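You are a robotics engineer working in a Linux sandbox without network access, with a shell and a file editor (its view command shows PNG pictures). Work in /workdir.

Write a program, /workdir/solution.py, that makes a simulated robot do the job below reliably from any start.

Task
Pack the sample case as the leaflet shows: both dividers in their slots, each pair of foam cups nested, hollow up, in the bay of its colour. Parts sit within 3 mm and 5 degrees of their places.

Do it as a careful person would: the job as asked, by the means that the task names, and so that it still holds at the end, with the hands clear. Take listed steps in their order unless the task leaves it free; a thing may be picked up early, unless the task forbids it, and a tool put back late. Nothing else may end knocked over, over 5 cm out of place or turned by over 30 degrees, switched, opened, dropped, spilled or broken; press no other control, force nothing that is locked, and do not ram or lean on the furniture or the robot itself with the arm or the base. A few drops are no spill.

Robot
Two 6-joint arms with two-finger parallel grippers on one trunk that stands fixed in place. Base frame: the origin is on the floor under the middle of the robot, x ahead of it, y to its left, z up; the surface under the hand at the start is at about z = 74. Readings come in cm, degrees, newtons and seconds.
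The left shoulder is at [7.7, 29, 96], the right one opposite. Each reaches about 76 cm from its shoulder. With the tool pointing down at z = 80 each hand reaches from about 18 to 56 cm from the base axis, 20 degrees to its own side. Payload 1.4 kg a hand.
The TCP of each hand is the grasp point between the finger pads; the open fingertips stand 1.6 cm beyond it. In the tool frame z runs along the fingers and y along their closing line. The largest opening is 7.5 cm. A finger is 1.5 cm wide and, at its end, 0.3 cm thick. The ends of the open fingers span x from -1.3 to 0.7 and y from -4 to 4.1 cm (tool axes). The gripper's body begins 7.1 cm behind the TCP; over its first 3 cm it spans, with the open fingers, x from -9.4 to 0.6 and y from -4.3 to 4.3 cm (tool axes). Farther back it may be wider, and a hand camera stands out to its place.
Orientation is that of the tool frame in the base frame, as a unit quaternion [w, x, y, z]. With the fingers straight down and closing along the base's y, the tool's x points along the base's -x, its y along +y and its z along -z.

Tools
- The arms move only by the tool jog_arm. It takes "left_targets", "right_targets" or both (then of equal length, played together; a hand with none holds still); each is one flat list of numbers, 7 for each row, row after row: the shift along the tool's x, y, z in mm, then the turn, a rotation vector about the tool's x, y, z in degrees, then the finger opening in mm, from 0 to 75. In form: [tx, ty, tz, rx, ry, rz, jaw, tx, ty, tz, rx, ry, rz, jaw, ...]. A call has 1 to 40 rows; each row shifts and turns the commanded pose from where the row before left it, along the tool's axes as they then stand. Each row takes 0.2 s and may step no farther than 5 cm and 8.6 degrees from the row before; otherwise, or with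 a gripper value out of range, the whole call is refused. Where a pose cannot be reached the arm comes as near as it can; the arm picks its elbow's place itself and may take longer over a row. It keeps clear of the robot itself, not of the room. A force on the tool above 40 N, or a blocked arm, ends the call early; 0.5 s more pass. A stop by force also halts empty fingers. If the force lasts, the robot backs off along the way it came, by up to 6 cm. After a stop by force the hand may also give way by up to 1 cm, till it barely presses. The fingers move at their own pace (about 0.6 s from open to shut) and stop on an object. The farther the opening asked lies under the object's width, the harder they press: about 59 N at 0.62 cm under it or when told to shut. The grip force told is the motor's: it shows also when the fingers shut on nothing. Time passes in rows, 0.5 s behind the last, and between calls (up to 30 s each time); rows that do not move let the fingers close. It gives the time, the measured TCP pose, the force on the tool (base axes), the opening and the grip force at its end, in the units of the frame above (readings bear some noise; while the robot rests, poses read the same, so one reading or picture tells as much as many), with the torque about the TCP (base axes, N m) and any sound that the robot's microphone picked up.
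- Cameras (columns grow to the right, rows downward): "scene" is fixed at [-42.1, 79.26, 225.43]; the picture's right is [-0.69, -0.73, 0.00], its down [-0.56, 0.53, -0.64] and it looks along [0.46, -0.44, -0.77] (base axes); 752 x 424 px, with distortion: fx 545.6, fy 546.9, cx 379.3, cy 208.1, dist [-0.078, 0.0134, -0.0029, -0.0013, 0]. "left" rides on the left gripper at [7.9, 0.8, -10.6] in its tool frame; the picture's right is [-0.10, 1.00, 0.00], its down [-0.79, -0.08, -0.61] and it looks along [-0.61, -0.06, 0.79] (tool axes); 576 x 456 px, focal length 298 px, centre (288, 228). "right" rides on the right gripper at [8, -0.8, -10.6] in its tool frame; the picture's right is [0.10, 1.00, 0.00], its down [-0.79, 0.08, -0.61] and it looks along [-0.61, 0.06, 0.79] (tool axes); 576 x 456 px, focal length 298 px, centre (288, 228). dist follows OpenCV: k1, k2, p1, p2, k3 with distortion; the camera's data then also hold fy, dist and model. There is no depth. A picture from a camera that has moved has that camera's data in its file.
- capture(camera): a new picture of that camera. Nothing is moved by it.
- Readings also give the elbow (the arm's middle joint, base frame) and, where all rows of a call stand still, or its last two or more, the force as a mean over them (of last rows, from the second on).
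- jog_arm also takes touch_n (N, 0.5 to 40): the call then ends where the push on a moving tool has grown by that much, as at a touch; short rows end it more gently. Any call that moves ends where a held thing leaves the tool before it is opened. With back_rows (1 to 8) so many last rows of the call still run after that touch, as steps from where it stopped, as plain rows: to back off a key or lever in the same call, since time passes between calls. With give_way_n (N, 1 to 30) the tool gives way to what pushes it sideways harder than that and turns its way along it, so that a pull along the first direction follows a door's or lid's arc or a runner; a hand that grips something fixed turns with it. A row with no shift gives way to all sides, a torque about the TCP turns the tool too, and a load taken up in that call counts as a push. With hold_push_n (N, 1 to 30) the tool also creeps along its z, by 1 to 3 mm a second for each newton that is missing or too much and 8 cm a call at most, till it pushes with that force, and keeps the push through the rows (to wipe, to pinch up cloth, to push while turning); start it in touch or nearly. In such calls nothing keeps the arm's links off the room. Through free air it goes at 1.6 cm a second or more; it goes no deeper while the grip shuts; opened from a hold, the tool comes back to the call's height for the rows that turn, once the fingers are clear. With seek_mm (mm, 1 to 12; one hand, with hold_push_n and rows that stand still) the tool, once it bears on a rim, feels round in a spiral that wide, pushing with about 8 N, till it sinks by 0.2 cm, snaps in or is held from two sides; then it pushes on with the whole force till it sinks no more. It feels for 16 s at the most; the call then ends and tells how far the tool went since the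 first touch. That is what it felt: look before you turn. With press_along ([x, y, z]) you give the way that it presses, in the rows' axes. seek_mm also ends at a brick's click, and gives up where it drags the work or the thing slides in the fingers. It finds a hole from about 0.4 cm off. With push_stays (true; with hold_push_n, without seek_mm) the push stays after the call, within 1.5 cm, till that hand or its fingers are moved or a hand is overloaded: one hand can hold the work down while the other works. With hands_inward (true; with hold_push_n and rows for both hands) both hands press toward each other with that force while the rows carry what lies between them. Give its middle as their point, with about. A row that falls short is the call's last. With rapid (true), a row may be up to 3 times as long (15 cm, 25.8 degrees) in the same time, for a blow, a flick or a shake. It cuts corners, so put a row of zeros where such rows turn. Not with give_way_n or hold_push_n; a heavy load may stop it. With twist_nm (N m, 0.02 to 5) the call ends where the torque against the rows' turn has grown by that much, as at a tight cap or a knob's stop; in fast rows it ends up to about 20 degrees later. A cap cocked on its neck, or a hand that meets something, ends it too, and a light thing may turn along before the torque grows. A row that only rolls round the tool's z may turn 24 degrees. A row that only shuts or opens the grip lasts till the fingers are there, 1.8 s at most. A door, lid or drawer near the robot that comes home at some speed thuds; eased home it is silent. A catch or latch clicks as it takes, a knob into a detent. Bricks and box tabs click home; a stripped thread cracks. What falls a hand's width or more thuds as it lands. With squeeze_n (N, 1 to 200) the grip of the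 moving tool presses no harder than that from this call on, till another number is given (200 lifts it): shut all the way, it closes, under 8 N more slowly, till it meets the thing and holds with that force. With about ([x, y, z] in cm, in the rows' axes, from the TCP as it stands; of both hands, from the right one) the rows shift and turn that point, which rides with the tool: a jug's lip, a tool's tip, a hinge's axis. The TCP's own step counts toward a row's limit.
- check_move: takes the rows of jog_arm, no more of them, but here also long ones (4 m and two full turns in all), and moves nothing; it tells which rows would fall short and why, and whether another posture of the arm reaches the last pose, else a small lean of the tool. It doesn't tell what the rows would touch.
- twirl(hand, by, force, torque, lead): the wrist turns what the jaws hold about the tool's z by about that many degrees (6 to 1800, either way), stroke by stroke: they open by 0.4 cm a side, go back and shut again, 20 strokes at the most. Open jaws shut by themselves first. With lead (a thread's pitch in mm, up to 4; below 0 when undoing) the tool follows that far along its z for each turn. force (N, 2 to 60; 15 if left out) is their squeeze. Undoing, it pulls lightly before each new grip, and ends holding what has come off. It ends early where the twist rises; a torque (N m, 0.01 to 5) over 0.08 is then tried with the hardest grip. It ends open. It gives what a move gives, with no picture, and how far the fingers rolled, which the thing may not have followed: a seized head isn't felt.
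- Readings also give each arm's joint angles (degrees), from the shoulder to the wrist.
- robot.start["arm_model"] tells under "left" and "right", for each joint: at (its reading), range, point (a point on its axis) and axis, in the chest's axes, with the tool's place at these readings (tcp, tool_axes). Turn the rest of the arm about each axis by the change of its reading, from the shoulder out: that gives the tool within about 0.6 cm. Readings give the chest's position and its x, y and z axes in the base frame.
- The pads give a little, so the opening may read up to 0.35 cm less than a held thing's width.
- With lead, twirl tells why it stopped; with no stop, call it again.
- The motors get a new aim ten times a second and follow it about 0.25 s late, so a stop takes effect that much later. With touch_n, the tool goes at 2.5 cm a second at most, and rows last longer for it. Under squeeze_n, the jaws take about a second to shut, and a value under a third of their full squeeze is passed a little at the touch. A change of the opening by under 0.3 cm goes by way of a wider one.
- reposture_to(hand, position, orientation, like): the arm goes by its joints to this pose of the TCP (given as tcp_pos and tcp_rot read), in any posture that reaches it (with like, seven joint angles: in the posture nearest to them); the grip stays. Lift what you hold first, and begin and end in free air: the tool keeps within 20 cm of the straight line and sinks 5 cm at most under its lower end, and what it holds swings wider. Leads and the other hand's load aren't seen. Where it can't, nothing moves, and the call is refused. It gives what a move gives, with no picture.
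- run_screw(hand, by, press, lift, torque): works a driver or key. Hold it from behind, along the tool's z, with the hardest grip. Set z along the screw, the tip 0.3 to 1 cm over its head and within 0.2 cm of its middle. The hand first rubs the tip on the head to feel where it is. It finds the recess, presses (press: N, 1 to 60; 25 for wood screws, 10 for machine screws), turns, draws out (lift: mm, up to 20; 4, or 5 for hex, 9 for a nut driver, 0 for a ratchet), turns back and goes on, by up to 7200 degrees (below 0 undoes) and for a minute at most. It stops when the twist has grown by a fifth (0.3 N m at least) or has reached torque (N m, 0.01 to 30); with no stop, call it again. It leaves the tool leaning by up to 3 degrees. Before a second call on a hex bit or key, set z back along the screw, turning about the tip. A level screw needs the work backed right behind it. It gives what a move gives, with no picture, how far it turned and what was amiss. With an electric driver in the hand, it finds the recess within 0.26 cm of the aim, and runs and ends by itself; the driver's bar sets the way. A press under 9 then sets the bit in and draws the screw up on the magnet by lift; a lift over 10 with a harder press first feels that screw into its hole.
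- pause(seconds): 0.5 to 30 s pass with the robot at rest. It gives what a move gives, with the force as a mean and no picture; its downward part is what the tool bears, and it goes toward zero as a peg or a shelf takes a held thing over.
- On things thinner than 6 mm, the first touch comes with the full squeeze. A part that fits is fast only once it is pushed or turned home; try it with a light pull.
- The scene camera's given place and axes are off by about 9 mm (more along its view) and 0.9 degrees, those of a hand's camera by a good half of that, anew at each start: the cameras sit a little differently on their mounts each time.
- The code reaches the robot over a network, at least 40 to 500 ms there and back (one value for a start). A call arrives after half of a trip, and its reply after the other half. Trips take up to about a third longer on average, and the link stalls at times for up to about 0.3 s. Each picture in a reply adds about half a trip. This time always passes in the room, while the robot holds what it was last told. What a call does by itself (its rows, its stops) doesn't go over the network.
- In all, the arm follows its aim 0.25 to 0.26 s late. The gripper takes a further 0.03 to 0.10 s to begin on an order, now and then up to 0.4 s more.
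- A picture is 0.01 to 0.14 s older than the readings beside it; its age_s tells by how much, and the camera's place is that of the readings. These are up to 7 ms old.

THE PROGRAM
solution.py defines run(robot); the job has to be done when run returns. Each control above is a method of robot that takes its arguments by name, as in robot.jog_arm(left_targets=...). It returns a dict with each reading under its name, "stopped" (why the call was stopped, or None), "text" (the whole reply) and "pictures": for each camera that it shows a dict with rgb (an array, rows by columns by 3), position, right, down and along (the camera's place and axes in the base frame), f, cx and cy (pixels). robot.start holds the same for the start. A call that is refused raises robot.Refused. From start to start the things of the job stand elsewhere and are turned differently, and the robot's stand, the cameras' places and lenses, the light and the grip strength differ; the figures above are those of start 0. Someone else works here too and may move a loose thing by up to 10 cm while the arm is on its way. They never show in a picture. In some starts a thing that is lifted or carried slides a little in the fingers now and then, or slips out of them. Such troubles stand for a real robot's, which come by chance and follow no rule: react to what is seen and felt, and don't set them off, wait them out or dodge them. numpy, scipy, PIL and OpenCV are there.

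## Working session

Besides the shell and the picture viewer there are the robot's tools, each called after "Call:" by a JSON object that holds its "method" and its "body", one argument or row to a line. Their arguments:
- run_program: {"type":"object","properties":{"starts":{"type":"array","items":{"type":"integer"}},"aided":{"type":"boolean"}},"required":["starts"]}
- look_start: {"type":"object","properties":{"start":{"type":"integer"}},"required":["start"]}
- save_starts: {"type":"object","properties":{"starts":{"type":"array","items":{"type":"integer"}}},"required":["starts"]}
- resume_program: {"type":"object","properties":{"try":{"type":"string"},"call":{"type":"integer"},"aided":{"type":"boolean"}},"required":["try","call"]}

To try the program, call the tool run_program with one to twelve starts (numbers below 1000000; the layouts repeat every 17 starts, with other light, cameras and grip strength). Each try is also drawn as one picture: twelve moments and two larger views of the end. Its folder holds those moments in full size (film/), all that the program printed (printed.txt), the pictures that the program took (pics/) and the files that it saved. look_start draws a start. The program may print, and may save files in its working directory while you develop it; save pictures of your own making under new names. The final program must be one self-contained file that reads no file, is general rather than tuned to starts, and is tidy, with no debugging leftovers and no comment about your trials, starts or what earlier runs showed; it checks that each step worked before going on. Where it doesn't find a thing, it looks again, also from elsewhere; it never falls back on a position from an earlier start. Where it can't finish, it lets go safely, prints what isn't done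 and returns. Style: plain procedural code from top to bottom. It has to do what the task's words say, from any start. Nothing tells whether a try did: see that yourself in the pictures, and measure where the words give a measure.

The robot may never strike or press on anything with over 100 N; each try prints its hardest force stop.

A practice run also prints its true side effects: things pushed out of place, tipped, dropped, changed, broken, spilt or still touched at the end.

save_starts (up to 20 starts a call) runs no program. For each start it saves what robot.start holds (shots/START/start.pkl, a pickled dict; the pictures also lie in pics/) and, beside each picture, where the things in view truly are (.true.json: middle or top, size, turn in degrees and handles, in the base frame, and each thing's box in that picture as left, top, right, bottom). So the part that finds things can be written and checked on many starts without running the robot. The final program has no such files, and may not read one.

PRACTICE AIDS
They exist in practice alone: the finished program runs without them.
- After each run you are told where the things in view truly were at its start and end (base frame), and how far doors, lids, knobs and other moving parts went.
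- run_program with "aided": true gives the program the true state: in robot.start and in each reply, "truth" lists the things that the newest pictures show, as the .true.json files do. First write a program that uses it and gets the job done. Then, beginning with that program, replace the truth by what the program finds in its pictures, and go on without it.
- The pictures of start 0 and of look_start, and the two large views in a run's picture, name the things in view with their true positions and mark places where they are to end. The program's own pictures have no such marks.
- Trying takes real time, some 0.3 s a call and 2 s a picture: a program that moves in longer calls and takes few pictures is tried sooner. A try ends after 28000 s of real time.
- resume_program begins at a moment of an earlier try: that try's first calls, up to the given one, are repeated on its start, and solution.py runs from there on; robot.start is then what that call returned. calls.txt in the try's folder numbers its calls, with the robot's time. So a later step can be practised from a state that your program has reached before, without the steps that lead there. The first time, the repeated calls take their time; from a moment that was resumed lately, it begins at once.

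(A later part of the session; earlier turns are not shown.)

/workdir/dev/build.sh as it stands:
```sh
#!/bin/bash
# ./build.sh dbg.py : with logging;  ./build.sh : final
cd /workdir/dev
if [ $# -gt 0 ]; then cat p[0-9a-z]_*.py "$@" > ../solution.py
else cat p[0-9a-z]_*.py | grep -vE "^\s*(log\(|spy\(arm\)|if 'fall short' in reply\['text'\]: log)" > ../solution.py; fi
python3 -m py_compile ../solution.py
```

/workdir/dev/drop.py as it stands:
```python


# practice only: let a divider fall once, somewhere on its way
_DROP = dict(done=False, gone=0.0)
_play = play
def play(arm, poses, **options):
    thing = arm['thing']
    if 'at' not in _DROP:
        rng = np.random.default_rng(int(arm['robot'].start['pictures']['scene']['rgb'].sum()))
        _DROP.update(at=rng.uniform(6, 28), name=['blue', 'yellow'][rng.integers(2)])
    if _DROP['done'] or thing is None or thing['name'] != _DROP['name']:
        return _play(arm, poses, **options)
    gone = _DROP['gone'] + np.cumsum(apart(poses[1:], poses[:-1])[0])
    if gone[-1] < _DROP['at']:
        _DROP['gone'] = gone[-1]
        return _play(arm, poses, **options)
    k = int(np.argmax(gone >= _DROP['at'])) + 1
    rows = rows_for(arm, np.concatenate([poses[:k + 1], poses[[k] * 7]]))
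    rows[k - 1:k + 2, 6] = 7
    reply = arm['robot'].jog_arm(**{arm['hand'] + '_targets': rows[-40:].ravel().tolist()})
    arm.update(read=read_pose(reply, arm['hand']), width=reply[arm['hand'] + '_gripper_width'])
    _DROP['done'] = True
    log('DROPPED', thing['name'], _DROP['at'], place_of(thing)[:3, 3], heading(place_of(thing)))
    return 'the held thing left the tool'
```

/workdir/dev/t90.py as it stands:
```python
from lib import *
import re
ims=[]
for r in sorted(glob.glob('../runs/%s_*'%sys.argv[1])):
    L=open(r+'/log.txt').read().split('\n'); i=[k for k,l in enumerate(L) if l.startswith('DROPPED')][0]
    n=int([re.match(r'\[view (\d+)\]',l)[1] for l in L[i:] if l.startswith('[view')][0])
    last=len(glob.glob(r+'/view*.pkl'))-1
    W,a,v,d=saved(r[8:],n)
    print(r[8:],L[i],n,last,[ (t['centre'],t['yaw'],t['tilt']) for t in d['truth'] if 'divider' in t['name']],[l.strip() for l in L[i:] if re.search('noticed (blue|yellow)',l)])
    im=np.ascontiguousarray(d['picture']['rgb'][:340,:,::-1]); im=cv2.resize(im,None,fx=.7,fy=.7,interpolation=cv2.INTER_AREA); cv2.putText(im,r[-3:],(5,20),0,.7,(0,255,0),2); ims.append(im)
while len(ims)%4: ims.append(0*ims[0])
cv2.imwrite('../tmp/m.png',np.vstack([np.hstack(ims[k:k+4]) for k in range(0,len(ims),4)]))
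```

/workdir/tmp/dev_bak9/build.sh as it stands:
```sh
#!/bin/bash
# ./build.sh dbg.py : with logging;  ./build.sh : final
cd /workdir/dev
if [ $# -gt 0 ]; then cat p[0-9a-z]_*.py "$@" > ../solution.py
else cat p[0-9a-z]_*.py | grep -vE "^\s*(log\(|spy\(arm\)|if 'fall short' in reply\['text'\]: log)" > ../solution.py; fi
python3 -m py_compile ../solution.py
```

```bash
cd /workdir/dev; python3 t90.py 027 | cut -c1-330; ./build.sh dbg.py drop.py
```

```text
027_start132 DROPPED yellow 20.5 [37.88  5.52 14.87] 144.58 42 43 [([46.0, 5.6, 77.4], -90.0, 0), ([40.7, 9.4, 78.1], -77.0, 87)] ['noticed yellow [39.97  9.64  3.38] 114.0 89.79']
027_start133 DROPPED yellow 8.76 [21.51  5.41  8.13] 90.45 48 50 [([36.0, 5.6, 77.4], -90.0, 0), ([22.3, 5.1, 76.2], -90.0, 125)] ['noticed yellow [22.77  5.13  0.65] 89.83 90.0']
027_start134 DROPPED blue 22.65 [35.57  5.23 14.74] 89.55 23 25 [([36.5, 3.3, 77.9], -90.0, 90), ([22.7, 5.5, 77.0], -90.0, 0)] ['noticed blue [35.6   2.79  2.89] 78.7 89.8']
027_start135 DROPPED blue 13.26 [32.25  0.54 14.88] 89.82 24 25 [([31.1, 0.4, 77.8], -90.0, 7), ([27.7, 0.5, 77.0], -90.0, 0)] ['noticed blue [30.03  1.13  2.24] 90.22 0.0']
027_start136 DROPPED blue 13.93 [33.12 -5.91 14.72] 89.69 23 24 [([31.2, -4.7, 77.0], -90.0, 0), ([27.7, -4.5, 77.0], -90.0, 0)] ['noticed blue [31.51 -4.78  2.2 ] 89.66 0.01']
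027_start137 DROPPED yellow 10.48 [22.83 -9.35 13.02] 90.03 44 46 [([41.1, -9.5, 77.4], -90.0, 0), ([22.7, -9.6, 77.0], -90.0, 0)] ['noticed yellow [22.74 -9.54  2.29] 89.87 0.0']
027_start138 DROPPED blue 15.07 [29.1  10.5  14.84] 90.55 24 25 [([27.9, 10.6, 77.0], -89.0, 0), ([22.7, 10.5, 77.0], -90.0, 0)] ['noticed blue [26.65 10.62  2.3 ] 90.49 0.01']
027_start139 DROPPED yellow 18.32 [41.03 10.33 14.86] 131.58 40 41 [([51.1, 10.5, 77.4], -90.0, 0), ([42.1, 13.9, 78.9], -47.0, 106)] ['noticed yellow [42.59 13.68  1.5 ] 144.11 89.98']
027_start140 DROPPED yellow 10.56 [28.47  5.31 12.79] 90.06 40 41 [([46.1, 5.6, 77.4], -90.0, 0), ([24.5, 5.4, 74.6], -90.0, 102)] ['noticed yellow [24.81  5.64 -1.45] 90.31 89.98']
027_start141 DROPPED yellow 23.47 [23.65 12.92 15.04] 113.03 45 67 [([36.0, 5.5, 77.4], -90.0, 0), ([20.4, 10.7, 76.4], -89.0, 52)] []
027_start142 DROPPED blue 14.07 [26.16  0.17 15.09] 90.42 25 26 [([26.2, 0.2, 77.0], -90.0, 0), ([22.7, 0.5, 77.0], -90.0, 0)] ['noticed blue [24.95  0.05  2.32] 90.15 0.01']
027_start143 DROPPED blue 17.17 [33.03  5.82 14.82] 90.16 24 24 [([34.7, 5.6, 75.3], -91.0, 90), ([22.7, 5.5, 77.0], -90.0, 0)] ['noticed blue [34.42  5.92  0.57] 90.42 90.01']
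```

View /workdir/tmp/m.png

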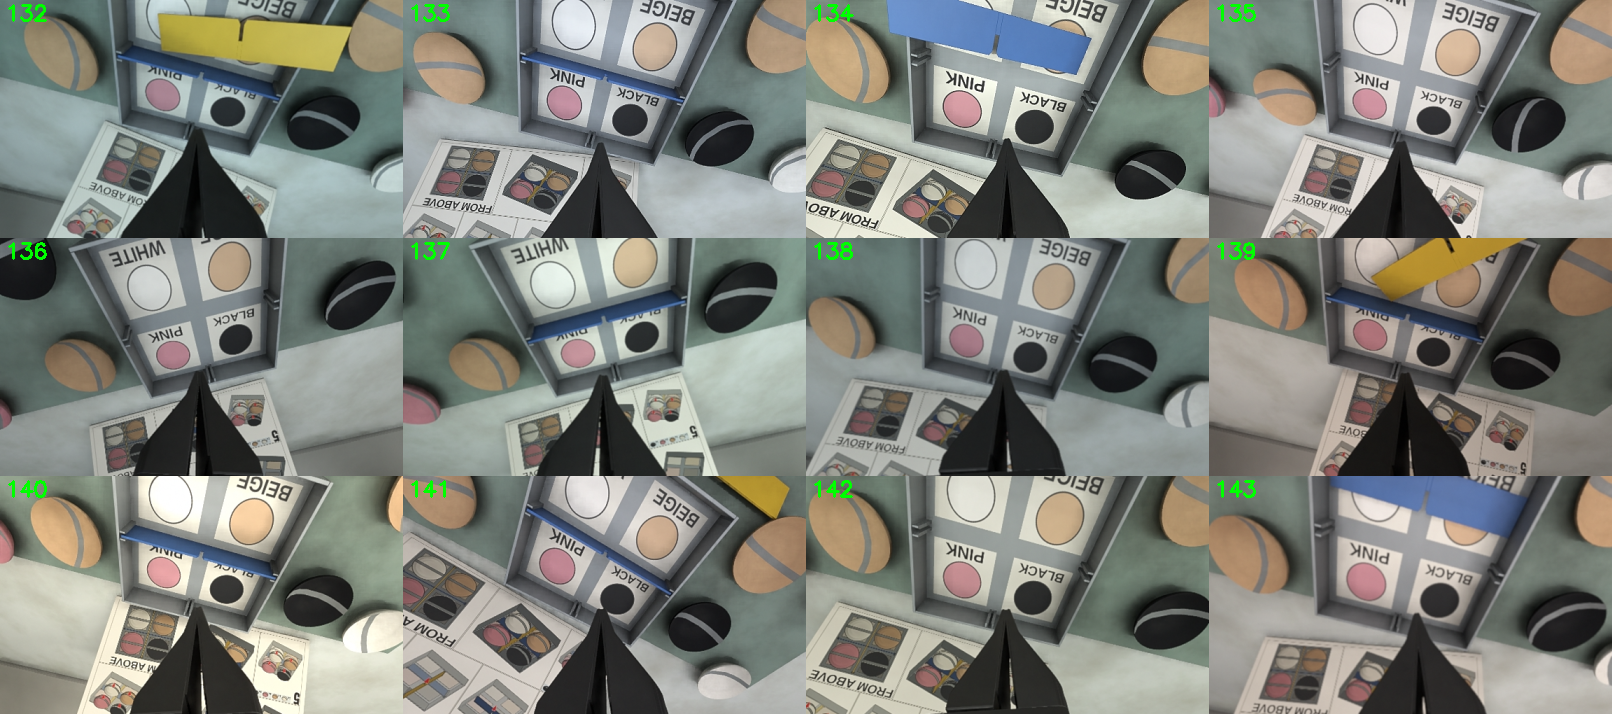

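Call:
{"method": "run_program", "body": {
  "starts": [132,133,134,135,136,137,138,139,140,141,142,143],
  "aided": true
}}

```text
start 132: the program ran to its end; ended at 791 s after 637 calls; force stops 0; side effects: none; picture: runs/031_start132/film.png
truly, at the start (base frame, cm): slotted divider middle [31.2, 5.5, 77.0], turned -90.0 degrees; slotted divider middle [27.7, 5.5, 77.0], turned -90.0 degrees; foam cup middle [49.0, 25.5, 76.6], turned -90.0 degrees; foam cup middle [35.0, -14.5, 76.6], turned -10.0 degrees; foam cup middle [54.8, -35.6, 76.6], turned 102.0 degrees; foam cup middle [29.4, 38.4, 76.6], turned 85.0 degrees; foam cup middle [49.0, -14.5, 76.6], turned 4.0 degrees; foam cup middle [35.0, 25.5, 76.6], turned 84.0 degrees; foam cup middle [54.1, 44.7, 76.6], turned -24.0 degrees; foam cup middle [39.8, -29.1, 76.6], turned -102.0 degrees; sample case board middle [42.0, 5.5, 75.1], turned -90.0 degrees; sample case middle [46.0, 5.5, 77.3], turned -90.0 degrees
truly, at the end (base frame, cm): slotted divider middle [46.5, 5.4, 77.4], turned -90.0 degrees; slotted divider middle [46.4, 5.4, 77.4], turned 0.0 degrees; foam cup middle [52.3, 11.2, 77.6], turned -90.0 degrees; foam cup middle [52.3, 11.2, 77.0], turned 90.0 degrees; foam cup middle [52.4, -0.5, 77.0], turned 87.0 degrees; foam cup middle [52.4, -0.5, 77.7], turned -91.0 degrees; foam cup middle [40.7, 11.0, 77.6], turned 91.0 degrees; foam cup middle [40.7, 11.1, 77.0], turned 90.0 degrees; foam cup middle [40.7, -0.4, 77.0], turned -90.0 degrees; foam cup middle [40.6, -0.4, 77.6], turned -90.0 degrees; sample case middle [46.4, 5.4, 77.3], turned -90.0 degrees; sample case board middle [42.0, 5.5, 75.1], turned -90.0 degrees; sample case leaflet middle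 [75.9, 6.9, 87.3], turned -101.0 degrees
Trouble: an arm did not get where it was sent (the held thing left the tool)
The case is packed.

start 133: the program ran to its end; ended at 1655 s after 929 calls; force stops 12, the hardest at 59 N; side effects: none; picture: runs/031_start133/film.png
truly, at the start (base frame, cm): slotted divider middle [21.2, 5.5, 77.0], turned -90.0 degrees; slotted divider middle [17.7, 5.5, 77.0], turned -90.0 degrees; foam cup middle [41.0, 25.5, 76.6], turned 150.0 degrees; foam cup middle [25.0, -14.5, 76.6], turned -10.0 degrees; foam cup middle [47.4, -33.4, 76.6], turned -78.0 degrees; foam cup middle [21.1, 48.2, 76.6], turned 12.0 degrees; foam cup middle [41.1, -17.1, 76.6], turned 96.0 degrees; foam cup middle [25.0, 25.5, 76.6], turned 84.0 degrees; foam cup middle [42.2, 41.6, 76.6], turned -37.0 degrees; foam cup middle [21.5, -32.5, 76.6], turned 135.0 degrees; sample case middle [36.0, 5.5, 77.3], turned -90.0 degrees; sample case board middle [32.0, 5.5, 75.1], turned -90.0 degrees; sample case leaflet middle [64.0, -3.2, 87.3], turned -80.0 degrees
truly, at the end (base frame, cm): slotted divider middle [37.8, 5.8, 77.4], turned -90.0 degrees; slotted divider middle [37.8, 5.8, 77.4], turned -180.0 degrees; foam cup middle [43.6, 11.5, 77.6], turned 91.0 degrees; foam cup middle [43.5, 11.6, 77.0], turned -90.0 degrees; foam cup middle [43.6, 0.0, 77.0], turned -90.0 degrees; foam cup middle [43.6, 0.1, 77.6], turned -90.0 degrees; foam cup middle [31.9, 11.6, 77.6], turned 90.0 degrees; foam cup middle [32.0, 11.7, 77.0], turned 90.0 degrees; foam cup middle [32.0, 0.0, 77.0], turned -89.0 degrees; foam cup middle [31.9, 0.0, 77.6], turned 90.0 degrees; sample case middle [37.7, 5.8, 77.3], turned -90.0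 degrees; sample case board middle [32.1, 5.6, 75.1], turned -90.0 degrees; sample case leaflet middle [64.0, -3.2, 87.3], turned -80.0 degrees
Trouble: an arm did not get where it was sent (the held thing left the tool)
Trouble: the blue divider is not where it was
Trouble: an arm did not get where it was sent (stopped in row 3 (left hand): the force on the tool passed its limit at 52 N (the readings are from after the stop); the commanded pose is now the measured one)
Trouble: an arm did not get where it was sent (stopped in row 3 (right hand): the force on the tool passed its limit at 54 N (the readings are from after the stop); the commanded pose is now the measured one)
Trouble: an arm did not get where it was sent (stopped in row 3 (left hand): the force on the tool passed its limit at 52 N (the readings are from after the stop); the commanded pose is now the measured one)
Trouble: an arm did not get where it was sent (stopped in row 3 (left hand): the force on the tool passed its limit at 50 N (the readings are from after the stop); the commanded pose is now the measured one)
Trouble: the blue divider is not where it was
Trouble: the blue divider is not where it was
Trouble: an arm did not get where it was sent (stopped in row 3 (left hand): the force on the tool passed its limit at 59 N (the readings are from after the stop); the commanded pose is now the measured one)
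Trouble: an arm did not get where it was sent (stopped in row 3 (right hand): the force on the tool passed its limit at 54 N (the readings are from after the stop); the commanded pose is now the measured one)
Trouble: an arm did not get where it was sent (stopped in row 2 (right hand): the force on the tool passed its limit at 52 N (the readings are from after the stop); the commanded pose is now the measured one)
Trouble: an arm did not get where it was sent (stopped in row 3 (right hand): the force on the tool passed its limit at 48 N (the readings are from after the stop); the commanded pose is now the measured one)
Trouble: an arm did not get where it was sent (stopped in row 3 (left hand): the force on the tool passed its limit at 49 N (the readings are from after the stop); the commanded pose is now the measured one)
Trouble: an arm did not get where it was sent (stopped in row 3 (left hand): the force on the tool passed its limit at 52 N (the readings are from after the stop); the commanded pose is now the measured one)
Trouble: an arm did not get where it was sent (it is held back)
Trouble: the white cup is not where it was
The case is packed.

start 134: the program ran to its end; ended at 628 s after 341 calls; force stops 1, the hardest at 46 N; side effects: none; picture: runs/031_start134/film.png
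truly, at the start (base frame, cm): slotted divider middle [26.2, 5.5, 77.0], turned -90.0 degrees; slotted divider middle [22.7, 5.5, 77.0], turned -90.0 degrees; foam cup middle [49.9, 30.9, 76.6], turned 81.0 degrees; foam cup middle [30.0, -14.5, 76.6], turned -10.0 degrees; foam cup middle [46.0, -34.0, 76.6], turned -57.0 degrees; foam cup middle [22.6, 40.0, 76.6], turned 163.0 degrees; foam cup middle [44.0, -14.5, 76.6], turned 4.0 degrees; foam cup middle [32.7, 24.5, 76.6], turned -86.0 degrees; foam cup middle [48.0, 47.5, 76.6], turned 138.0 degrees; foam cup middle [26.6, -31.8, 76.6], turned -120.0 degrees; sample case middle [41.0, 5.5, 77.3], turned -90.0 degrees; sample case board middle [37.0, 5.5, 75.1], turned -90.0 degrees
truly, at the end (base frame, cm): slotted divider middle [44.6, 2.2, 77.4], turned -92.0 degrees; slotted divider middle [43.1, 1.8, 79.8], turned -9.0 degrees; foam cup middle [49.9, 30.9, 76.6], turned 81.0 degrees; foam cup middle [30.0, -14.5, 76.6], turned -10.0 degrees; foam cup middle [46.0, -34.0, 76.6], turned -57.0 degrees; foam cup middle [22.6, 40.0, 76.6], turned 163.0 degrees; foam cup middle [44.0, -14.6, 76.6], turned 4.0 degrees; foam cup middle [32.7, 24.5, 76.6], turned -86.0 degrees; foam cup middle [48.0, 47.5, 76.6], turned 138.0 degrees; foam cup middle [26.6, -31.8, 76.6], turned -120.0 degrees; sample case middle [44.5, 2.2, 77.3], turned -92.0 degrees; sample case board middle [37.0, 5.5, 75.1], turned -90.0 degrees; sample case leaflet middle [70.1, -4.9, 87.3], turned -97.0 degrees
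Trouble: an arm did not get where it was sent (the held thing left the tool)
Trouble: the fingers did not shut on the yellow divider as they should
Trouble: an arm did not get where it was sent (stopped in row 2 (left hand): the force on the tool passed its limit at 46 N (the readings are from after the stop); the commanded pose is now the measured one)
Trouble: there is no grip for a yellow divider
Trouble: there is no grip for a yellow divider
Trouble: there is no grip for a yellow divider
Trouble: there is no grip for a yellow divider
Trouble: there is no grip for a yellow divider
Trouble: there is no grip for a yellow divider
Stopped: there is no grip for a yellow divider. Not packed: yellow divider, black cup, black cup, pink cup, pink cup, beige cup, beige cup, white cup, white cup

start 135: the program ran to its end; ended at 368 s after 207 calls; force stops 0; side effects: none; picture: runs/031_start135/film.png
truly, at the start (base frame, cm): slotted divider middle [31.2, 0.5, 77.0], turned -90.0 degrees; slotted divider middle [27.7, 0.5, 77.0], turned -90.0 degrees; foam cup middle [47.7, 19.8, 76.6], turned -169.0 degrees; foam cup middle [35.0, -19.5, 76.6], turned -10.0 degrees; foam cup middle [57.5, -35.5, 76.6], turned 35.0 degrees; foam cup middle [35.2, 36.6, 76.6], turned 34.0 degrees; foam cup middle [54.1, -18.5, 76.6], turned -81.0 degrees; foam cup middle [35.0, 20.5, 76.6], turned 84.0 degrees; foam cup middle [54.9, 37.6, 76.6], turned 16.0 degrees; foam cup middle [33.4, -42.3, 76.6], turned -33.0 degrees; sample case middle [46.0, 0.5, 77.3], turned -90.0 degrees; sample case board middle [42.0, 0.5, 75.1], turned -90.0 degrees
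truly, at the end (base frame, cm): slotted divider middle [45.9, 0.6, 77.4], turned -90.0 degrees; slotted divider middle [46.7, 1.5, 79.8], turned -28.0 degrees; foam cup middle [47.7, 19.8, 76.6], turned -170.0 degrees; foam cup middle [35.0, -19.5, 76.6], turned -10.0 degrees; foam cup middle [57.5, -35.5, 76.6], turned 35.0 degrees; foam cup middle [35.2, 36.6, 76.6], turned 34.0 degrees; foam cup middle [54.1, -18.5, 76.6], turned -81.0 degrees; foam cup middle [35.0, 20.5, 76.6], turned 84.0 degrees; foam cup middle [54.9, 37.6, 76.6], turned 16.0 degrees; foam cup middle [33.4, -42.3, 76.6], turned -34.0 degrees; sample case middle [46.0, 0.5, 77.3], turned -90.0 degrees; sample case board middle [42.0, 0.5, 75.1], turned -90.0 degrees; sample case leaflet middle [75.7, 1.4, 87.3], turned -93.0 degrees
Trouble: an arm did not get where it was sent (the held thing left the tool)
Trouble: there is no grip for a yellow divider
Trouble: there is no grip for a yellow divider
Trouble: there is no grip for a yellow divider
Trouble: there is no grip for a yellow divider
Trouble: there is no grip for a yellow divider
Trouble: there is no grip for a yellow divider
Stopped: there is no grip for a yellow divider. Not packed: yellow divider, black cup, black cup, pink cup, pink cup, beige cup, beige cup, white cup, white cup

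start 136: the program ran to its end; ended at 1562 s after 693 calls; force stops 0; side effects: none; picture: runs/031_start136/film.png
truly, at the start (base frame, cm): slotted divider middle [31.2, -4.5, 77.0], turned -90.0 degrees; slotted divider middle [27.7, -4.5, 77.0], turned -90.0 degrees; foam cup middle [49.1, 20.0, 76.6], turned 113.0 degrees; foam cup middle [33.1, -23.6, 76.6], turned 96.0 degrees; foam cup middle [52.4, -46.6, 76.6], turned -177.0 degrees; foam cup middle [34.4, 39.7, 76.3], turned 89.0 degrees; foam cup middle [49.0, -24.5, 76.6], turned 4.0 degrees; foam cup middle [28.3, 22.9, 76.6], turned -103.0 degrees; foam cup middle [52.3, 36.9, 76.6], turned -85.0 degrees; foam cup middle [32.1, -38.7, 76.6], turned -110.0 degrees; sample case board middle [42.0, -4.5, 75.1], turned -90.0 degrees; sample case middle [46.0, -4.5, 77.3], turned -90.0 degrees
truly, at the end (base frame, cm): slotted divider middle [46.0, -4.6, 77.4], turned -90.0 degrees; slotted divider middle [27.7, -4.5, 77.0], turned -90.0 degrees; foam cup middle [49.1, 20.0, 76.6], turned 113.0 degrees; foam cup middle [33.1, -23.6, 76.6], turned 96.0 degrees; foam cup middle [52.4, -46.6, 76.6], turned -177.0 degrees; foam cup middle [34.4, 39.7, 76.3], turned 89.0 degrees; foam cup middle [49.0, -24.5, 76.6], turned 4.0 degrees; foam cup middle [28.3, 22.9, 76.6], turned -103.0 degrees; foam cup middle [52.3, 36.9, 76.6], turned -85.0 degrees; foam cup middle [32.1, -38.7, 76.6], turned -110.0 degrees; sample case middle [46.0, -4.5, 77.3], turned -90.0 degrees; sample case board middle [42.0, -4.5, 75.1], turned -90.0 degrees; sample case leaflet middle [75.1, -13.5, 87.3], turned -87.0 degrees
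Trouble: an arm did not get where it was sent (the held thing left the tool)
Trouble: a blue divider is not to be seen
Trouble: a blue divider is not to be seen
Trouble: a blue divider is not to be seen
Trouble: a blue divider is not to be seen
Trouble: a blue divider is not to be seen
Trouble: a blue divider is not to be seen
Stopped: a blue divider is not to be seen. Not packed: blue divider, yellow divider, black cup, black cup, pink cup, pink cup, beige cup, beige cup, white cup, white cup

start 137: the program ran to its end; ended at 858 s after 722 calls; force stops 0; side effects: none; picture: runs/031_start137/film.png
truly, at the start (base frame, cm): slotted divider middle [26.2, -9.5, 77.0], turned -90.0 degrees; slotted divider middle [22.7, -9.5, 77.0], turned -90.0 degrees; foam cup middle [44.0, 10.5, 76.6], turned -90.0 degrees; foam cup middle [28.8, -36.2, 76.6], turned -57.0 degrees; foam cup middle [47.6, -47.2, 76.6], turned -154.0 degrees; foam cup middle [28.2, 25.6, 76.6], turned -144.0 degrees; foam cup middle [44.0, -29.5, 76.6], turned 4.0 degrees; foam cup middle [30.0, 10.5, 76.6], turned 84.0 degrees; foam cup middle [47.2, 29.9, 76.6], turned -157.0 degrees; foam cup middle [28.6, -53.6, 76.3], turned 158.0 degrees; sample case board middle [37.0, -9.5, 75.1], turned -90.0 degrees; sample case middle [41.0, -9.5, 77.3], turned -90.0 degrees; sample case leaflet middle [70.0, -16.1, 87.3], turned -86.0 degrees
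truly, at the end (base frame, cm): slotted divider middle [41.0, -9.5, 77.4], turned -90.0 degrees; slotted divider middle [41.0, -9.4, 77.4], turned -180.0 degrees; foam cup middle [46.8, -3.7, 77.0], turned -89.0 degrees; foam cup middle [46.7, -3.6, 77.6], turned 91.0 degrees; foam cup middle [46.7, -15.3, 77.6], turned -90.0 degrees; foam cup middle [46.7, -15.3, 77.0], turned -90.0 degrees; foam cup middle [35.2, -3.7, 77.0], turned 90.0 degrees; foam cup middle [35.2, -3.6, 77.6], turned 90.0 degrees; foam cup middle [35.2, -15.1, 77.0], turned 90.0 degrees; foam cup middle [35.2, -15.2, 77.6], turned -90.0 degrees; sample case middle [41.0, -9.5, 77.3], turned -90.0 degrees; sample case board middle [37.0, -9.5, 75.1], turned -90.0 degrees; sample case leaflet middle [70.0, -16.1, 87.3], turned -86.0 degrees
Trouble: an arm did not get where it was sent (the held thing left the tool)
Trouble: the black cup does not get down to its place
The case is packed.

start 138: the program ran to its end; ended at 237 s after 140 calls; force stops 0; side effects: none; picture: runs/031_start138/film.png
truly, at the start (base frame, cm): slotted divider middle [26.2, 10.5, 77.0], turned -90.0 degrees; slotted divider middle [22.7, 10.5, 77.0], turned -90.0 degrees; foam cup middle [44.0, 30.5, 76.6], turned -90.0 degrees; foam cup middle [30.0, -9.5, 76.6], turned -10.0 degrees; foam cup middle [48.8, -28.0, 76.6], turned 171.0 degrees; foam cup middle [26.3, 47.9, 76.6], turned 20.0 degrees; foam cup middle [50.1, -14.9, 76.6], turned -172.0 degrees; foam cup middle [28.3, 32.9, 76.6], turned 156.0 degrees; foam cup middle [47.4, 46.6, 76.6], turned -155.0 degrees; foam cup middle [28.7, -31.9, 76.6], turned -169.0 degrees; sample case middle [41.0, 10.5, 77.3], turned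 -90.0 degrees; sample case board middle [37.0, 10.5, 75.1], turned -90.0 degrees; sample case leaflet middle [70.1, 3.4, 87.3], turned -83.0 degrees
truly, at the end (base frame, cm): slotted divider middle [35.3, 10.6, 75.3], turned -91.0 degrees; slotted divider middle [22.7, 10.5, 77.0], turned -90.0 degrees; foam cup middle [44.0, 30.5, 76.6], turned -90.0 degrees; foam cup middle [30.0, -9.5, 76.6], turned -10.0 degrees; foam cup middle [48.8, -28.0, 76.6], turned 171.0 degrees; foam cup middle [26.3, 47.9, 76.6], turned 20.0 degrees; foam cup middle [50.1, -14.9, 76.6], turned -172.0 degrees; foam cup middle [28.3, 32.9, 76.6], turned 156.0 degrees; foam cup middle [47.4, 46.6, 76.6], turned -155.0 degrees; foam cup middle [28.7, -31.9, 76.6], turned -169.0 degrees; sample case middle [41.0, 10.5, 77.3], turned -90.0 degrees; sample case board middle [37.0, 10.5, 75.1], turned -90.0 degrees; sample case leaflet middle [70.1, 3.4, 87.3], turned -83.0 degrees
Trouble: an arm did not get where it was sent (the held thing left the tool)
Trouble: there is no grip for a blue divider
Trouble: there is no grip for a blue divider
Trouble: there is no grip for a blue divider
Trouble: there is no grip for a blue divider
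Trouble: there is no grip for a blue divider
Trouble: there is no grip for a blue divider
Stopped: there is no grip for a blue divider. Not packed: blue divider, yellow divider, black cup, black cup, pink cup, pink cup, beige cup, beige cup, white cup, white cup

start 139: the program ran to its end; ended at 1818 s after 707 calls; force stops 0; side effects: none; picture: runs/031_start139/film.png
truly, at the start (base frame, cm): slotted divider middle [36.2, 10.5, 77.0], turned -90.0 degrees; slotted divider middle [32.7, 10.5, 77.0], turned -90.0 degrees; foam cup middle [54.0, 30.5, 76.6], turned -90.0 degrees; foam cup middle [40.0, -9.5, 76.6], turned -10.0 degrees; foam cup middle [56.7, -31.5, 76.6], turned 46.0 degrees; foam cup middle [35.0, 50.1, 76.6], turned -153.0 degrees; foam cup middle [54.0, -9.5, 76.6], turned 4.0 degrees; foam cup middle [40.0, 30.5, 76.6], turned 84.0 degrees; foam cup middle [50.8, 52.6, 76.6], turned -84.0 degrees; foam cup middle [40.4, -27.6, 76.6], turned 89.0 degrees; sample case board middle [47.0, 10.5, 75.1], turned -90.0 degrees; sample case middle [51.0, 10.5, 77.3], turned -90.0 degrees; sample case leaflet middle [75.7, 21.0, 87.3], turned -89.0 degrees
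truly, at the end (base frame, cm): slotted divider middle [51.0, 10.4, 77.4], turned -90.0 degrees; slotted divider middle [32.7, 10.5, 77.0], turned -90.0 degrees; foam cup middle [54.0, 30.5, 76.6], turned -90.0 degrees; foam cup middle [40.0, -9.5, 76.6], turned -10.0 degrees; foam cup middle [56.7, -31.5, 76.6], turned 46.0 degrees; foam cup middle [35.0, 50.1, 76.6], turned -153.0 degrees; foam cup middle [54.0, -9.5, 76.6], turned 4.0 degrees; foam cup middle [40.0, 30.5, 76.6], turned 84.0 degrees; foam cup middle [50.8, 52.6, 76.6], turned -84.0 degrees; foam cup middle [40.4, -27.6, 76.6], turned 89.0 degrees; sample case middle [51.0, 10.5, 77.3], turned -90.0 degrees; sample case board middle [47.0, 10.5, 75.1], turned -90.0 degrees; sample case leaflet middle [75.7, 21.0, 87.3], turned -89.0 degrees
Trouble: an arm did not get where it was sent (the held thing left the tool)
Trouble: a blue divider is not to be seen
Trouble: a blue divider is not to be seen
Trouble: a blue divider is not to be seen
Trouble: a blue divider is not to be seen
Trouble: a blue divider is not to be seen
Trouble: a blue divider is not to be seen
Stopped: a blue divider is not to be seen. Not packed: blue divider, yellow divider, black cup, black cup, pink cup, pink cup, beige cup, beige cup, white cup, white cup

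start 140: the program ran to its end; ended at 326 s after 203 calls; force stops 0; side effects: none; picture: runs/031_start140/film.png
truly, at the start (base frame, cm): slotted divider middle [31.2, 5.5, 77.0], turned -90.0 degrees; slotted divider middle [27.7, 5.5, 77.0], turned -90.0 degrees; foam cup middle [49.0, 25.5, 76.6], turned -90.0 degrees; foam cup middle [35.0, -14.5, 76.6], turned -10.0 degrees; foam cup middle [52.7, -29.7, 76.6], turned -120.0 degrees; foam cup middle [28.1, 41.4, 76.6], turned -78.0 degrees; foam cup middle [49.0, -14.5, 76.6], turned 4.0 degrees; foam cup middle [31.8, 28.8, 76.6], turned -2.0 degrees; foam cup middle [51.6, 38.3, 76.6], turned -160.0 degrees; foam cup middle [35.0, -28.0, 76.6], turned 131.0 degrees; sample case board middle [42.0, 5.5, 75.1], turned -90.0 degrees; sample case middle [46.0, 5.5, 77.3], turned -90.0 degrees; sample case leaflet middle [70.3, 11.5, 87.3], turned -88.0 degrees
truly, at the end (base frame, cm): slotted divider middle [46.0, 5.5, 77.4], turned -90.0 degrees; slotted divider middle [42.6, 7.4, 79.8], turned -43.0 degrees; foam cup middle [49.0, 25.5, 76.6], turned -90.0 degrees; foam cup middle [35.0, -14.5, 76.6], turned -10.0 degrees; foam cup middle [52.7, -29.7, 76.6], turned -120.0 degrees; foam cup middle [28.1, 41.4, 76.6], turned -78.0 degrees; foam cup middle [49.0, -14.5, 76.6], turned 4.0 degrees; foam cup middle [31.8, 28.8, 76.6], turned -2.0 degrees; foam cup middle [51.6, 38.3, 76.6], turned -160.0 degrees; foam cup middle [35.0, -28.0, 76.6], turned 131.0 degrees; sample case middle [46.0, 5.5, 77.3], turned -90.0 degrees; sample case board middle [42.0, 5.5, 75.1], turned -90.0 degrees; sample case leaflet middle [70.3, 11.5, 87.3], turned -88.0 degrees
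Trouble: an arm did not get where it was sent (the held thing left the tool)
Trouble: there is no grip for a yellow divider
Trouble: there is no grip for a yellow divider
Trouble: there is no grip for a yellow divider
Trouble: there is no grip for a yellow divider
Trouble: there is no grip for a yellow divider
Trouble: there is no grip for a yellow divider
Stopped: there is no grip for a yellow divider. Not packed: yellow divider, black cup, black cup, pink cup, pink cup, beige cup, beige cup, white cup, white cup

start 141: the program ran to its end; ended at 251 s after 137 calls; force stops 0; side effects: none; picture: runs/031_start141/film.png
truly, at the start (base frame, cm): slotted divider middle [21.2, 5.5, 77.0], turned -90.0 degrees; slotted divider middle [17.7, 5.5, 77.0], turned -90.0 degrees; foam cup middle [39.0, 25.5, 76.6], turned -90.0 degrees; foam cup middle [25.0, -14.5, 76.6], turned -10.0 degrees; foam cup middle [42.1, -30.1, 76.6], turned 178.0 degrees; foam cup middle [22.8, 41.8, 76.6], turned -14.0 degrees; foam cup middle [39.7, -17.6, 76.6], turned 103.0 degrees; foam cup middle [25.0, 25.5, 76.6], turned 84.0 degrees; foam cup middle [46.4, 38.9, 76.6], turned 113.0 degrees; foam cup middle [20.3, -34.2, 76.6], turned -37.0 degrees; sample case middle [36.0, 5.5, 77.3], turned -90.0 degrees; sample case board middle [32.0, 5.5, 75.1], turned -90.0 degrees; sample case leaflet middle [61.7, -4.0, 87.3], turned -95.0 degrees
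truly, at the end (base frame, cm): slotted divider middle [22.6, 5.5, 77.7], turned -90.0 degrees; foam cup middle [39.0, 25.5, 76.6], turned -90.0 degrees; foam cup middle [42.1, -30.1, 76.6], turned 178.0 degrees; foam cup middle [22.8, 41.8, 76.6], turned -14.0 degrees; foam cup middle [39.7, -17.6, 76.6], turned 103.0 degrees; foam cup middle [25.0, 25.5, 76.6], turned 84.0 degrees; foam cup middle [46.4, 38.9, 76.6], turned 113.0 degrees; foam cup middle [20.3, -34.2, 76.6], turned -37.0 degrees; sample case middle [36.0, 5.5, 77.3], turned -90.0 degrees; sample case board middle [32.0, 5.5, 75.1], turned -90.0 degrees; sample case leaflet middle [61.7, -4.0, 87.3], turned -95.0 degrees
Trouble: an arm did not get where it was sent (the held thing left the tool)
Trouble: there is no grip for a blue divider
Trouble: there is no grip for a blue divider
Trouble: there is no grip for a blue divider
Trouble: there is no grip for a blue divider
Trouble: there is no grip for a blue divider
Trouble: there is no grip for a blue divider
Stopped: there is no grip for a blue divider. Not packed: blue divider, yellow divider, black cup, black cup, pink cup, pink cup, beige cup, beige cup, white cup, white cup

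start 142: the program ran to its end; ended at 462 s after 270 calls; force stops 0; side effects: none; picture: runs/031_start142/film.png
truly, at the start (base frame, cm): slotted divider middle [26.2, 0.5, 77.0], turned -90.0 degrees; slotted divider middle [22.7, 0.5, 77.0], turned -90.0 degrees; foam cup middle [44.8, 26.7, 76.6], turned -59.0 degrees; foam cup middle [30.0, -19.5, 76.6], turned -10.0 degrees; foam cup middle [48.9, -33.3, 76.6], turned 117.0 degrees; foam cup middle [24.0, 35.0, 76.6], turned 127.0 degrees; foam cup middle [44.0, -19.5, 76.6], turned 4.0 degrees; foam cup middle [30.0, 20.5, 76.6], turned 84.0 degrees; foam cup middle [41.0, 44.4, 76.4], turned 88.0 degrees; foam cup middle [30.2, -37.5, 76.6], turned 73.0 degrees; sample case middle [41.0, 0.5, 77.3], turned -90.0 degrees; sample case board middle [37.0, 0.5, 75.1], turned -90.0 degrees; sample case leaflet middle [69.6, -7.6, 87.3], turned -94.0 degrees
truly, at the end (base frame, cm): slotted divider middle [41.1, 0.5, 77.4], turned -90.0 degrees; slotted divider middle [39.1, -0.3, 79.8], turned -143.0 degrees; foam cup middle [44.8, 26.7, 76.6], turned -59.0 degrees; foam cup middle [30.0, -19.5, 76.6], turned -10.0 degrees; foam cup middle [48.9, -33.3, 76.6], turned 117.0 degrees; foam cup middle [24.0, 35.0, 76.6], turned 127.0 degrees; foam cup middle [44.0, -19.5, 76.6], turned 4.0 degrees; foam cup middle [30.0, 20.5, 76.6], turned 84.0 degrees; foam cup middle [41.0, 44.4, 76.4], turned 88.0 degrees; foam cup middle [30.2, -37.5, 76.6], turned 73.0 degrees; sample case middle [41.0, 0.5, 77.3], turned -90.0 degrees; sample case board middle [37.0, 0.5, 75.1], turned -90.0 degrees; sample case leaflet middle [69.6, -7.6, 87.3], turned -94.0 degrees
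Trouble: an arm did not get where it was sent (the held thing left the tool)
Trouble: there is no grip for a yellow divider
Trouble: there is no grip for a yellow divider
Trouble: there is no grip for a yellow divider
Trouble: there is no grip for a yellow divider
Trouble: there is no grip for a yellow divider
Trouble: there is no grip for a yellow divider
Stopped: there is no grip for a yellow divider. Not packed: yellow divider, black cup, black cup, pink cup, pink cup, beige cup, beige cup, white cup, white cup

start 143: the program ran to its end; ended at 242 s after 133 calls; force stops 0; side effects: none; picture: runs/031_start143/film.png
truly, at the start (base frame, cm): slotted divider middle [26.2, 5.5, 77.0], turned -90.0 degrees; slotted divider middle [22.7, 5.5, 77.0], turned -90.0 degrees; foam cup middle [45.2, 29.0, 76.6], turned -37.0 degrees; foam cup middle [30.0, -14.5, 76.6], turned -10.0 degrees; foam cup middle [48.4, -34.8, 76.6], turned 95.0 degrees; foam cup middle [28.7, 40.7, 76.6], turned 141.0 degrees; foam cup middle [47.2, -15.4, 76.6], turned -1.0 degrees; foam cup middle [30.0, 25.5, 76.6], turned 84.0 degrees; foam cup middle [48.7, 43.2, 76.6], turned 9.0 degrees; foam cup middle [22.4, -27.5, 76.6], turned -173.0 degrees; sample case middle [41.0, 5.5, 77.3], turned -90.0 degrees; sample case board middle [37.0, 5.5, 75.1], turned -90.0 degrees; sample case leaflet middle [70.0, 3.6, 87.3], turned -79.0 degrees
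truly, at the end (base frame, cm): slotted divider middle [27.6, 5.4, 77.7], turned -90.0 degrees; slotted divider middle [22.7, 5.5, 77.0], turned -90.0 degrees; foam cup middle [45.2, 29.0, 76.6], turned -37.0 degrees; foam cup middle [30.0, -14.5, 76.6], turned -10.0 degrees; foam cup middle [48.4, -34.8, 76.6], turned 95.0 degrees; foam cup middle [28.7, 40.7, 76.6], turned 141.0 degrees; foam cup middle [47.2, -15.4, 76.6], turned -1.0 degrees; foam cup middle [30.0, 25.5, 76.6], turned 84.0 degrees; foam cup middle [48.7, 43.2, 76.6], turned 9.0 degrees; foam cup middle [22.4, -27.5, 76.6], turned -173.0 degrees; sample case middle [41.0, 5.5, 77.3], turned -90.0 degrees; sample case board middle [37.0, 5.5, 75.1], turned -90.0 degrees; sample case leaflet middle [70.0, 3.6, 87.3], turned -79.0 degrees
Trouble: an arm did not get where it was sent (the held thing left the tool)
Trouble: there is no grip for a blue divider
Trouble: there is no grip for a blue divider
Trouble: there is no grip for a blue divider
Trouble: there is no grip for a blue divider
Trouble: there is no grip for a blue divider
Trouble: there is no grip for a blue divider
Stopped: there is no grip for a blue divider. Not packed: blue divider, yellow divider, black cup, black cup, pink cup, pink cup, beige cup, beige cup, white cup, white cup
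```

```bash
cd /workdir; ls runs | cut -c1-3 | sort | uniq -c | tr '\n' ' '; echo; for f in runs/*/printed.txt; do case $f in runs/027*|runs/028*|runs/031*) continue;; esac; grep -H -i "left the tool\|leaves\|not in the fingers\|slip\|held thing" $f; done | cut -c1-230
```

```text
      1 002       1 003       2 004       1 005       1 006       4 007       6 008       1 009       1 010       1 011       1 012       1 013       1 014       3 015       1 016       6 017      12 018       6 019      12 020      12 021      12 022      12 023      12 024      12 025      12 026      12 027      12 028       1 029       1 030      12 031 
runs/010_start4/printed.txt:    raise Trouble(f"the {thing['name']} is not in the fingers")
runs/010_start4/printed.txt:<run_path>.Trouble: the blue is not in the fingers
runs/015_start0/printed.txt:the blue divider is not in the fingers
runs/015_start2/printed.txt:the pink cup is not in the fingers
runs/015_start5/printed.txt:the blue divider is not in the fingers
runs/017_start5/printed.txt:Trouble: the left arm did not get where it was sent (stopped in row 13 (left hand): the held thing left the tool; the commanded pose is now the measured one)
runs/018_start13/printed.txt:Trouble: the left arm did not get where it was sent (stopped in row 8 (left hand): the held thing left the tool; the commanded pose is now the measured one)
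runs/018_start13/printed.txt:Trouble: the arm was stopped (stopped in row 6 (left hand): the held thing left the tool; the commanded pose is now the measured one)
runs/018_start13/printed.txt:Trouble: the black cup is not in the fingers
runs/018_start13/printed.txt:Trouble: the left arm did not get where it was sent (stopped in row 9 (left hand): the held thing left the tool; the commanded pose is now the measured one)
runs/019_start13/printed.txt:Trouble: the pink cup is not in the fingers
runs/019_start18/printed.txt:Trouble: the black cup is not in the fingers
runs/020_start27/printed.txt:Trouble: an arm did not get where it was sent (stopped in row 8 (right hand): the held thing left the tool; the commanded pose is now the measured one)
runs/020_start27/printed.txt:Trouble: the pink cup is not in the fingers
runs/020_start48/printed.txt:Trouble: an arm did not get where it was sent (stopped in row 7 (left hand): the held thing left the tool; the commanded pose is now the measured one)
runs/021_start43/printed.txt:Trouble: the pink cup is not in the fingers
runs/021_start46/printed.txt:Trouble: the black cup is not in the fingers
runs/022_start20/printed.txt:Trouble: the yellow divider is not in the fingers
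runs/024_start209/printed.txt:Trouble: the white cup is not in the fingers
runs/026_start122/printed.txt:Trouble: an arm did not get where it was sent (stopped in row 4 (left hand): the held thing left the tool; the commanded pose is now the measured one)
```

```bash
cd /workdir; for s in 133 134 136; do echo == $s; awk '/DROPPED/{f=1} f' runs/031_start$s/log.txt | grep -v "fallen\|   case\|noticed \(pink\|white\|black\|beige\)" | cut -c1-170 | head -42; done
```

```text
== 133
DROPPED blue 15.27 [25.96  5.55 14.84] 90.18
TROUBLE an arm did not get where it was sent (the held thing left the tool)
[view 24] left look_at<find_case<review
[view 25] left look_at<survey<next_step
[view 26] left look_at<survey<next_step
   noticed blue [23.94  5.62  2.24] 89.85 0.01
move blue divider left 2.98 0.9
[view 27] left sight_resting<grasp<pick_up
   resting blue [ 0.16 -0.   -0.01 -0.02  0.46 -0.07] 23 0.68 False
TROUBLE the blue divider is not where it was
[view 28] left look_at<find_case<review
[view 29] left look_at<survey<next_step
   noticed blue [23.89  5.63  2.27] 89.66 0.0
move blue divider left 3.24 0.9
[view 30] left sight_resting<grasp<pick_up
   resting blue [ 0.25 -0.15  0.01 -0.02  0.02  0.35] 46 0.82 True
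[view 31] left sight_resting<grasp<pick_up
   resting blue [ 0.05  0.39 -0.02  0.01  0.13  0.08] 72 0.86 True
TROUBLE an arm did not get where it was sent (stopped in row 3 (left hand): the force on the tool passed its limit at 52 N (the readings are from after the stop); the com
[view 32] left look_at<find_case<review
move blue divider right 3.5 0.9
[view 33] right sight_resting<grasp<pick_up
   resting blue [-0.08 -0.11 -0.01  0.02  0.14 -0.3 ] 72 0.97 True
[view 34] right sight_resting<grasp<pick_up
   resting blue [-0.17 -0.41 -0.03  0.02  0.32 -0.07] 61 0.82 True
TROUBLE an arm did not get where it was sent (stopped in row 3 (right hand): the force on the tool passed its limit at 54 N (the readings are from after the stop); the co
[view 35] left look_at<find_case<review
move blue divider left 4.01 0.9
[view 36] left sight_resting<grasp<pick_up
   resting blue [ 0.18 -0.   -0.02 -0.    0.   -0.03] 28 0.82 True
[view 37] left sight_resting<grasp<pick_up
   resting blue [ 0.1  -0.   -0.03  0.   -0.    0.44] 34 0.83 True
TROUBLE an arm did not get where it was sent (stopped in row 3 (left hand): the force on the tool passed its limit at 52 N (the readings are from after the stop); the com
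[view 38] left look_at<find_case<review
move blue divider left 4.46 0.9
[view 39] left sight_resting<grasp<pick_up
   resting blue [-0.07  0.   -0.01 -0.   -0.   -0.44] 41 0.8 True
[view 40] left sight_resting<grasp<pick_up
   resting blue [-0.15  0.01 -0.03  0.02  0.91  0.32] 59 0.82 True
TROUBLE an arm did not get where it was sent (stopped in row 3 (left hand): the force on the tool passed its limit at 50 N (the readings are from after the stop); the com
[view 41] left look_at<find_case<review
move blue divider right 4.5 0.9
== 134
DROPPED yellow 22.13 [34.29  5.11 14.88] 150.35
TROUBLE an arm did not get where it was sent (the held thing left the tool)
[view 40] left look_at<find_case<review
INSPECT blue divider 0 True [-0.05 -0.05] [0. 0. 0. 0. 0. 0.]
   noticed yellow [38.67  7.05  4.69] 167.89 89.95
[view 41] left look_at<inspect_closely<next_step
   measured yellow divider [(np.int64(97), np.float64(0.63))]
INSPECT unseen yellow divider
[view 42] left look_at<inspect_closely<next_step
   measured yellow divider [(np.int64(101), np.float64(0.71))]
INSPECT yellow divider 0 False [2.33 5.3 ] [ -1.54   1.65   2.38 -89.75   9.48  -7.5 ]
move yellow divider left 12.3 0.9
[view 43] left sight_resting<grasp<pick_up
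   resting yellow [ 0.02 -0.02 -0.1   0.13  0.17  0.02] 76 0.97 True
[view 44] left sight_resting<grasp<pick_up
   resting yellow [-0.1  -0.04 -0.03  0.13 -0.08 -0.02] 64 0.98 True
   at grip [ 0.1   0.09 -0.37  0.95 -0.7   0.6 ] 0.0
   eased [-0.13  0.05  0.49 -1.06  0.61 -0.81] 0.0
TROUBLE the fingers did not shut on the yellow divider as they should
TROUBLE an arm did not get where it was sent (stopped in row 2 (left hand): the force on the tool passed its limit at 46 N (the readings are from after the stop); the com
[view 45] left look_at<find_case<review
[view 46] left look_at<inspect_closely<next_step
   measured yellow divider [(np.int64(38), np.float64(0.22))]
INSPECT unseen yellow divider
[view 47] left look_at<inspect_closely<next_step
   measured yellow divider [(np.int64(37), np.float64(0.27))]
INSPECT unseen yellow divider
[view 48] left look_at<inspect_closely<next_step
   measured yellow divider [(np.int64(48), np.float64(0.3))]
INSPECT unseen yellow divider
[view 49] left look_at<survey<next_step
[view 50] left look_at<survey<next_step
[view 51] left look_at<survey<next_step
[view 52] right look_at<survey<next_step
[view 53] left look_at<survey<next_step
[view 54] right look_at<survey<next_step
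[view 55] left look_at<survey<next_step
[view 56] right look_at<survey<next_step
[view 57] left look_at<survey<next_step
[view 58] right look_at<survey<next_step
[view 59] left look_at<survey<next_step
[view 60] left look_at<survey<next_step
== 136
DROPPED blue 27.53 [46.57 -4.99 14.24] 89.33
TROUBLE an arm did not get where it was sent (the held thing left the tool)
[view 26] right look_at<find_case<review
[view 27] right look_at<survey<next_step
[view 28] right look_at<survey<next_step
[view 29] right look_at<survey<next_step
[view 30] right look_at<survey<next_step
[view 31] left look_at<survey<next_step
[view 32] right look_at<survey<next_step
[view 33] left look_at<survey<next_step
[view 34] right look_at<survey<next_step
[view 35] left look_at<survey<next_step
[view 36] right look_at<survey<next_step
[view 37] left look_at<survey<next_step
[view 38] right look_at<survey<next_step
[view 39] right look_at<survey<next_step
[view 40] right look_at<survey<next_step
[view 41] right look_at<survey<next_step
[view 42] left look_at<survey<next_step
[view 43] right look_at<survey<next_step
[view 44] left look_at<survey<next_step
[view 45] right look_at<survey<next_step
[view 46] left look_at<survey<next_step
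[view 47] right look_at<survey<next_step
[view 48] left look_at<survey<next_step
[view 49] right look_at<survey<next_step
[view 50] left look_at<survey<next_step
[view 51] left look_at<survey<next_step
[view 52] left look_at<survey<next_step
[view 53] right look_at<survey<next_step
[view 54] right look_at<survey<next_step
[view 55] right look_at<survey<next_step
[view 56] left look_at<survey<next_step
[view 57] right look_at<survey<next_step
[view 58] right look_at<survey<next_step
[view 59] right look_at<survey<next_step
[view 60] left look_at<survey<next_step
[view 61] left look_at<survey<next_step
[view 62] left look_at<survey<next_step
[view 63] right look_at<survey<next_step
[view 64] right look_at<survey<next_step
[view 65] right look_at<survey<next_step
```

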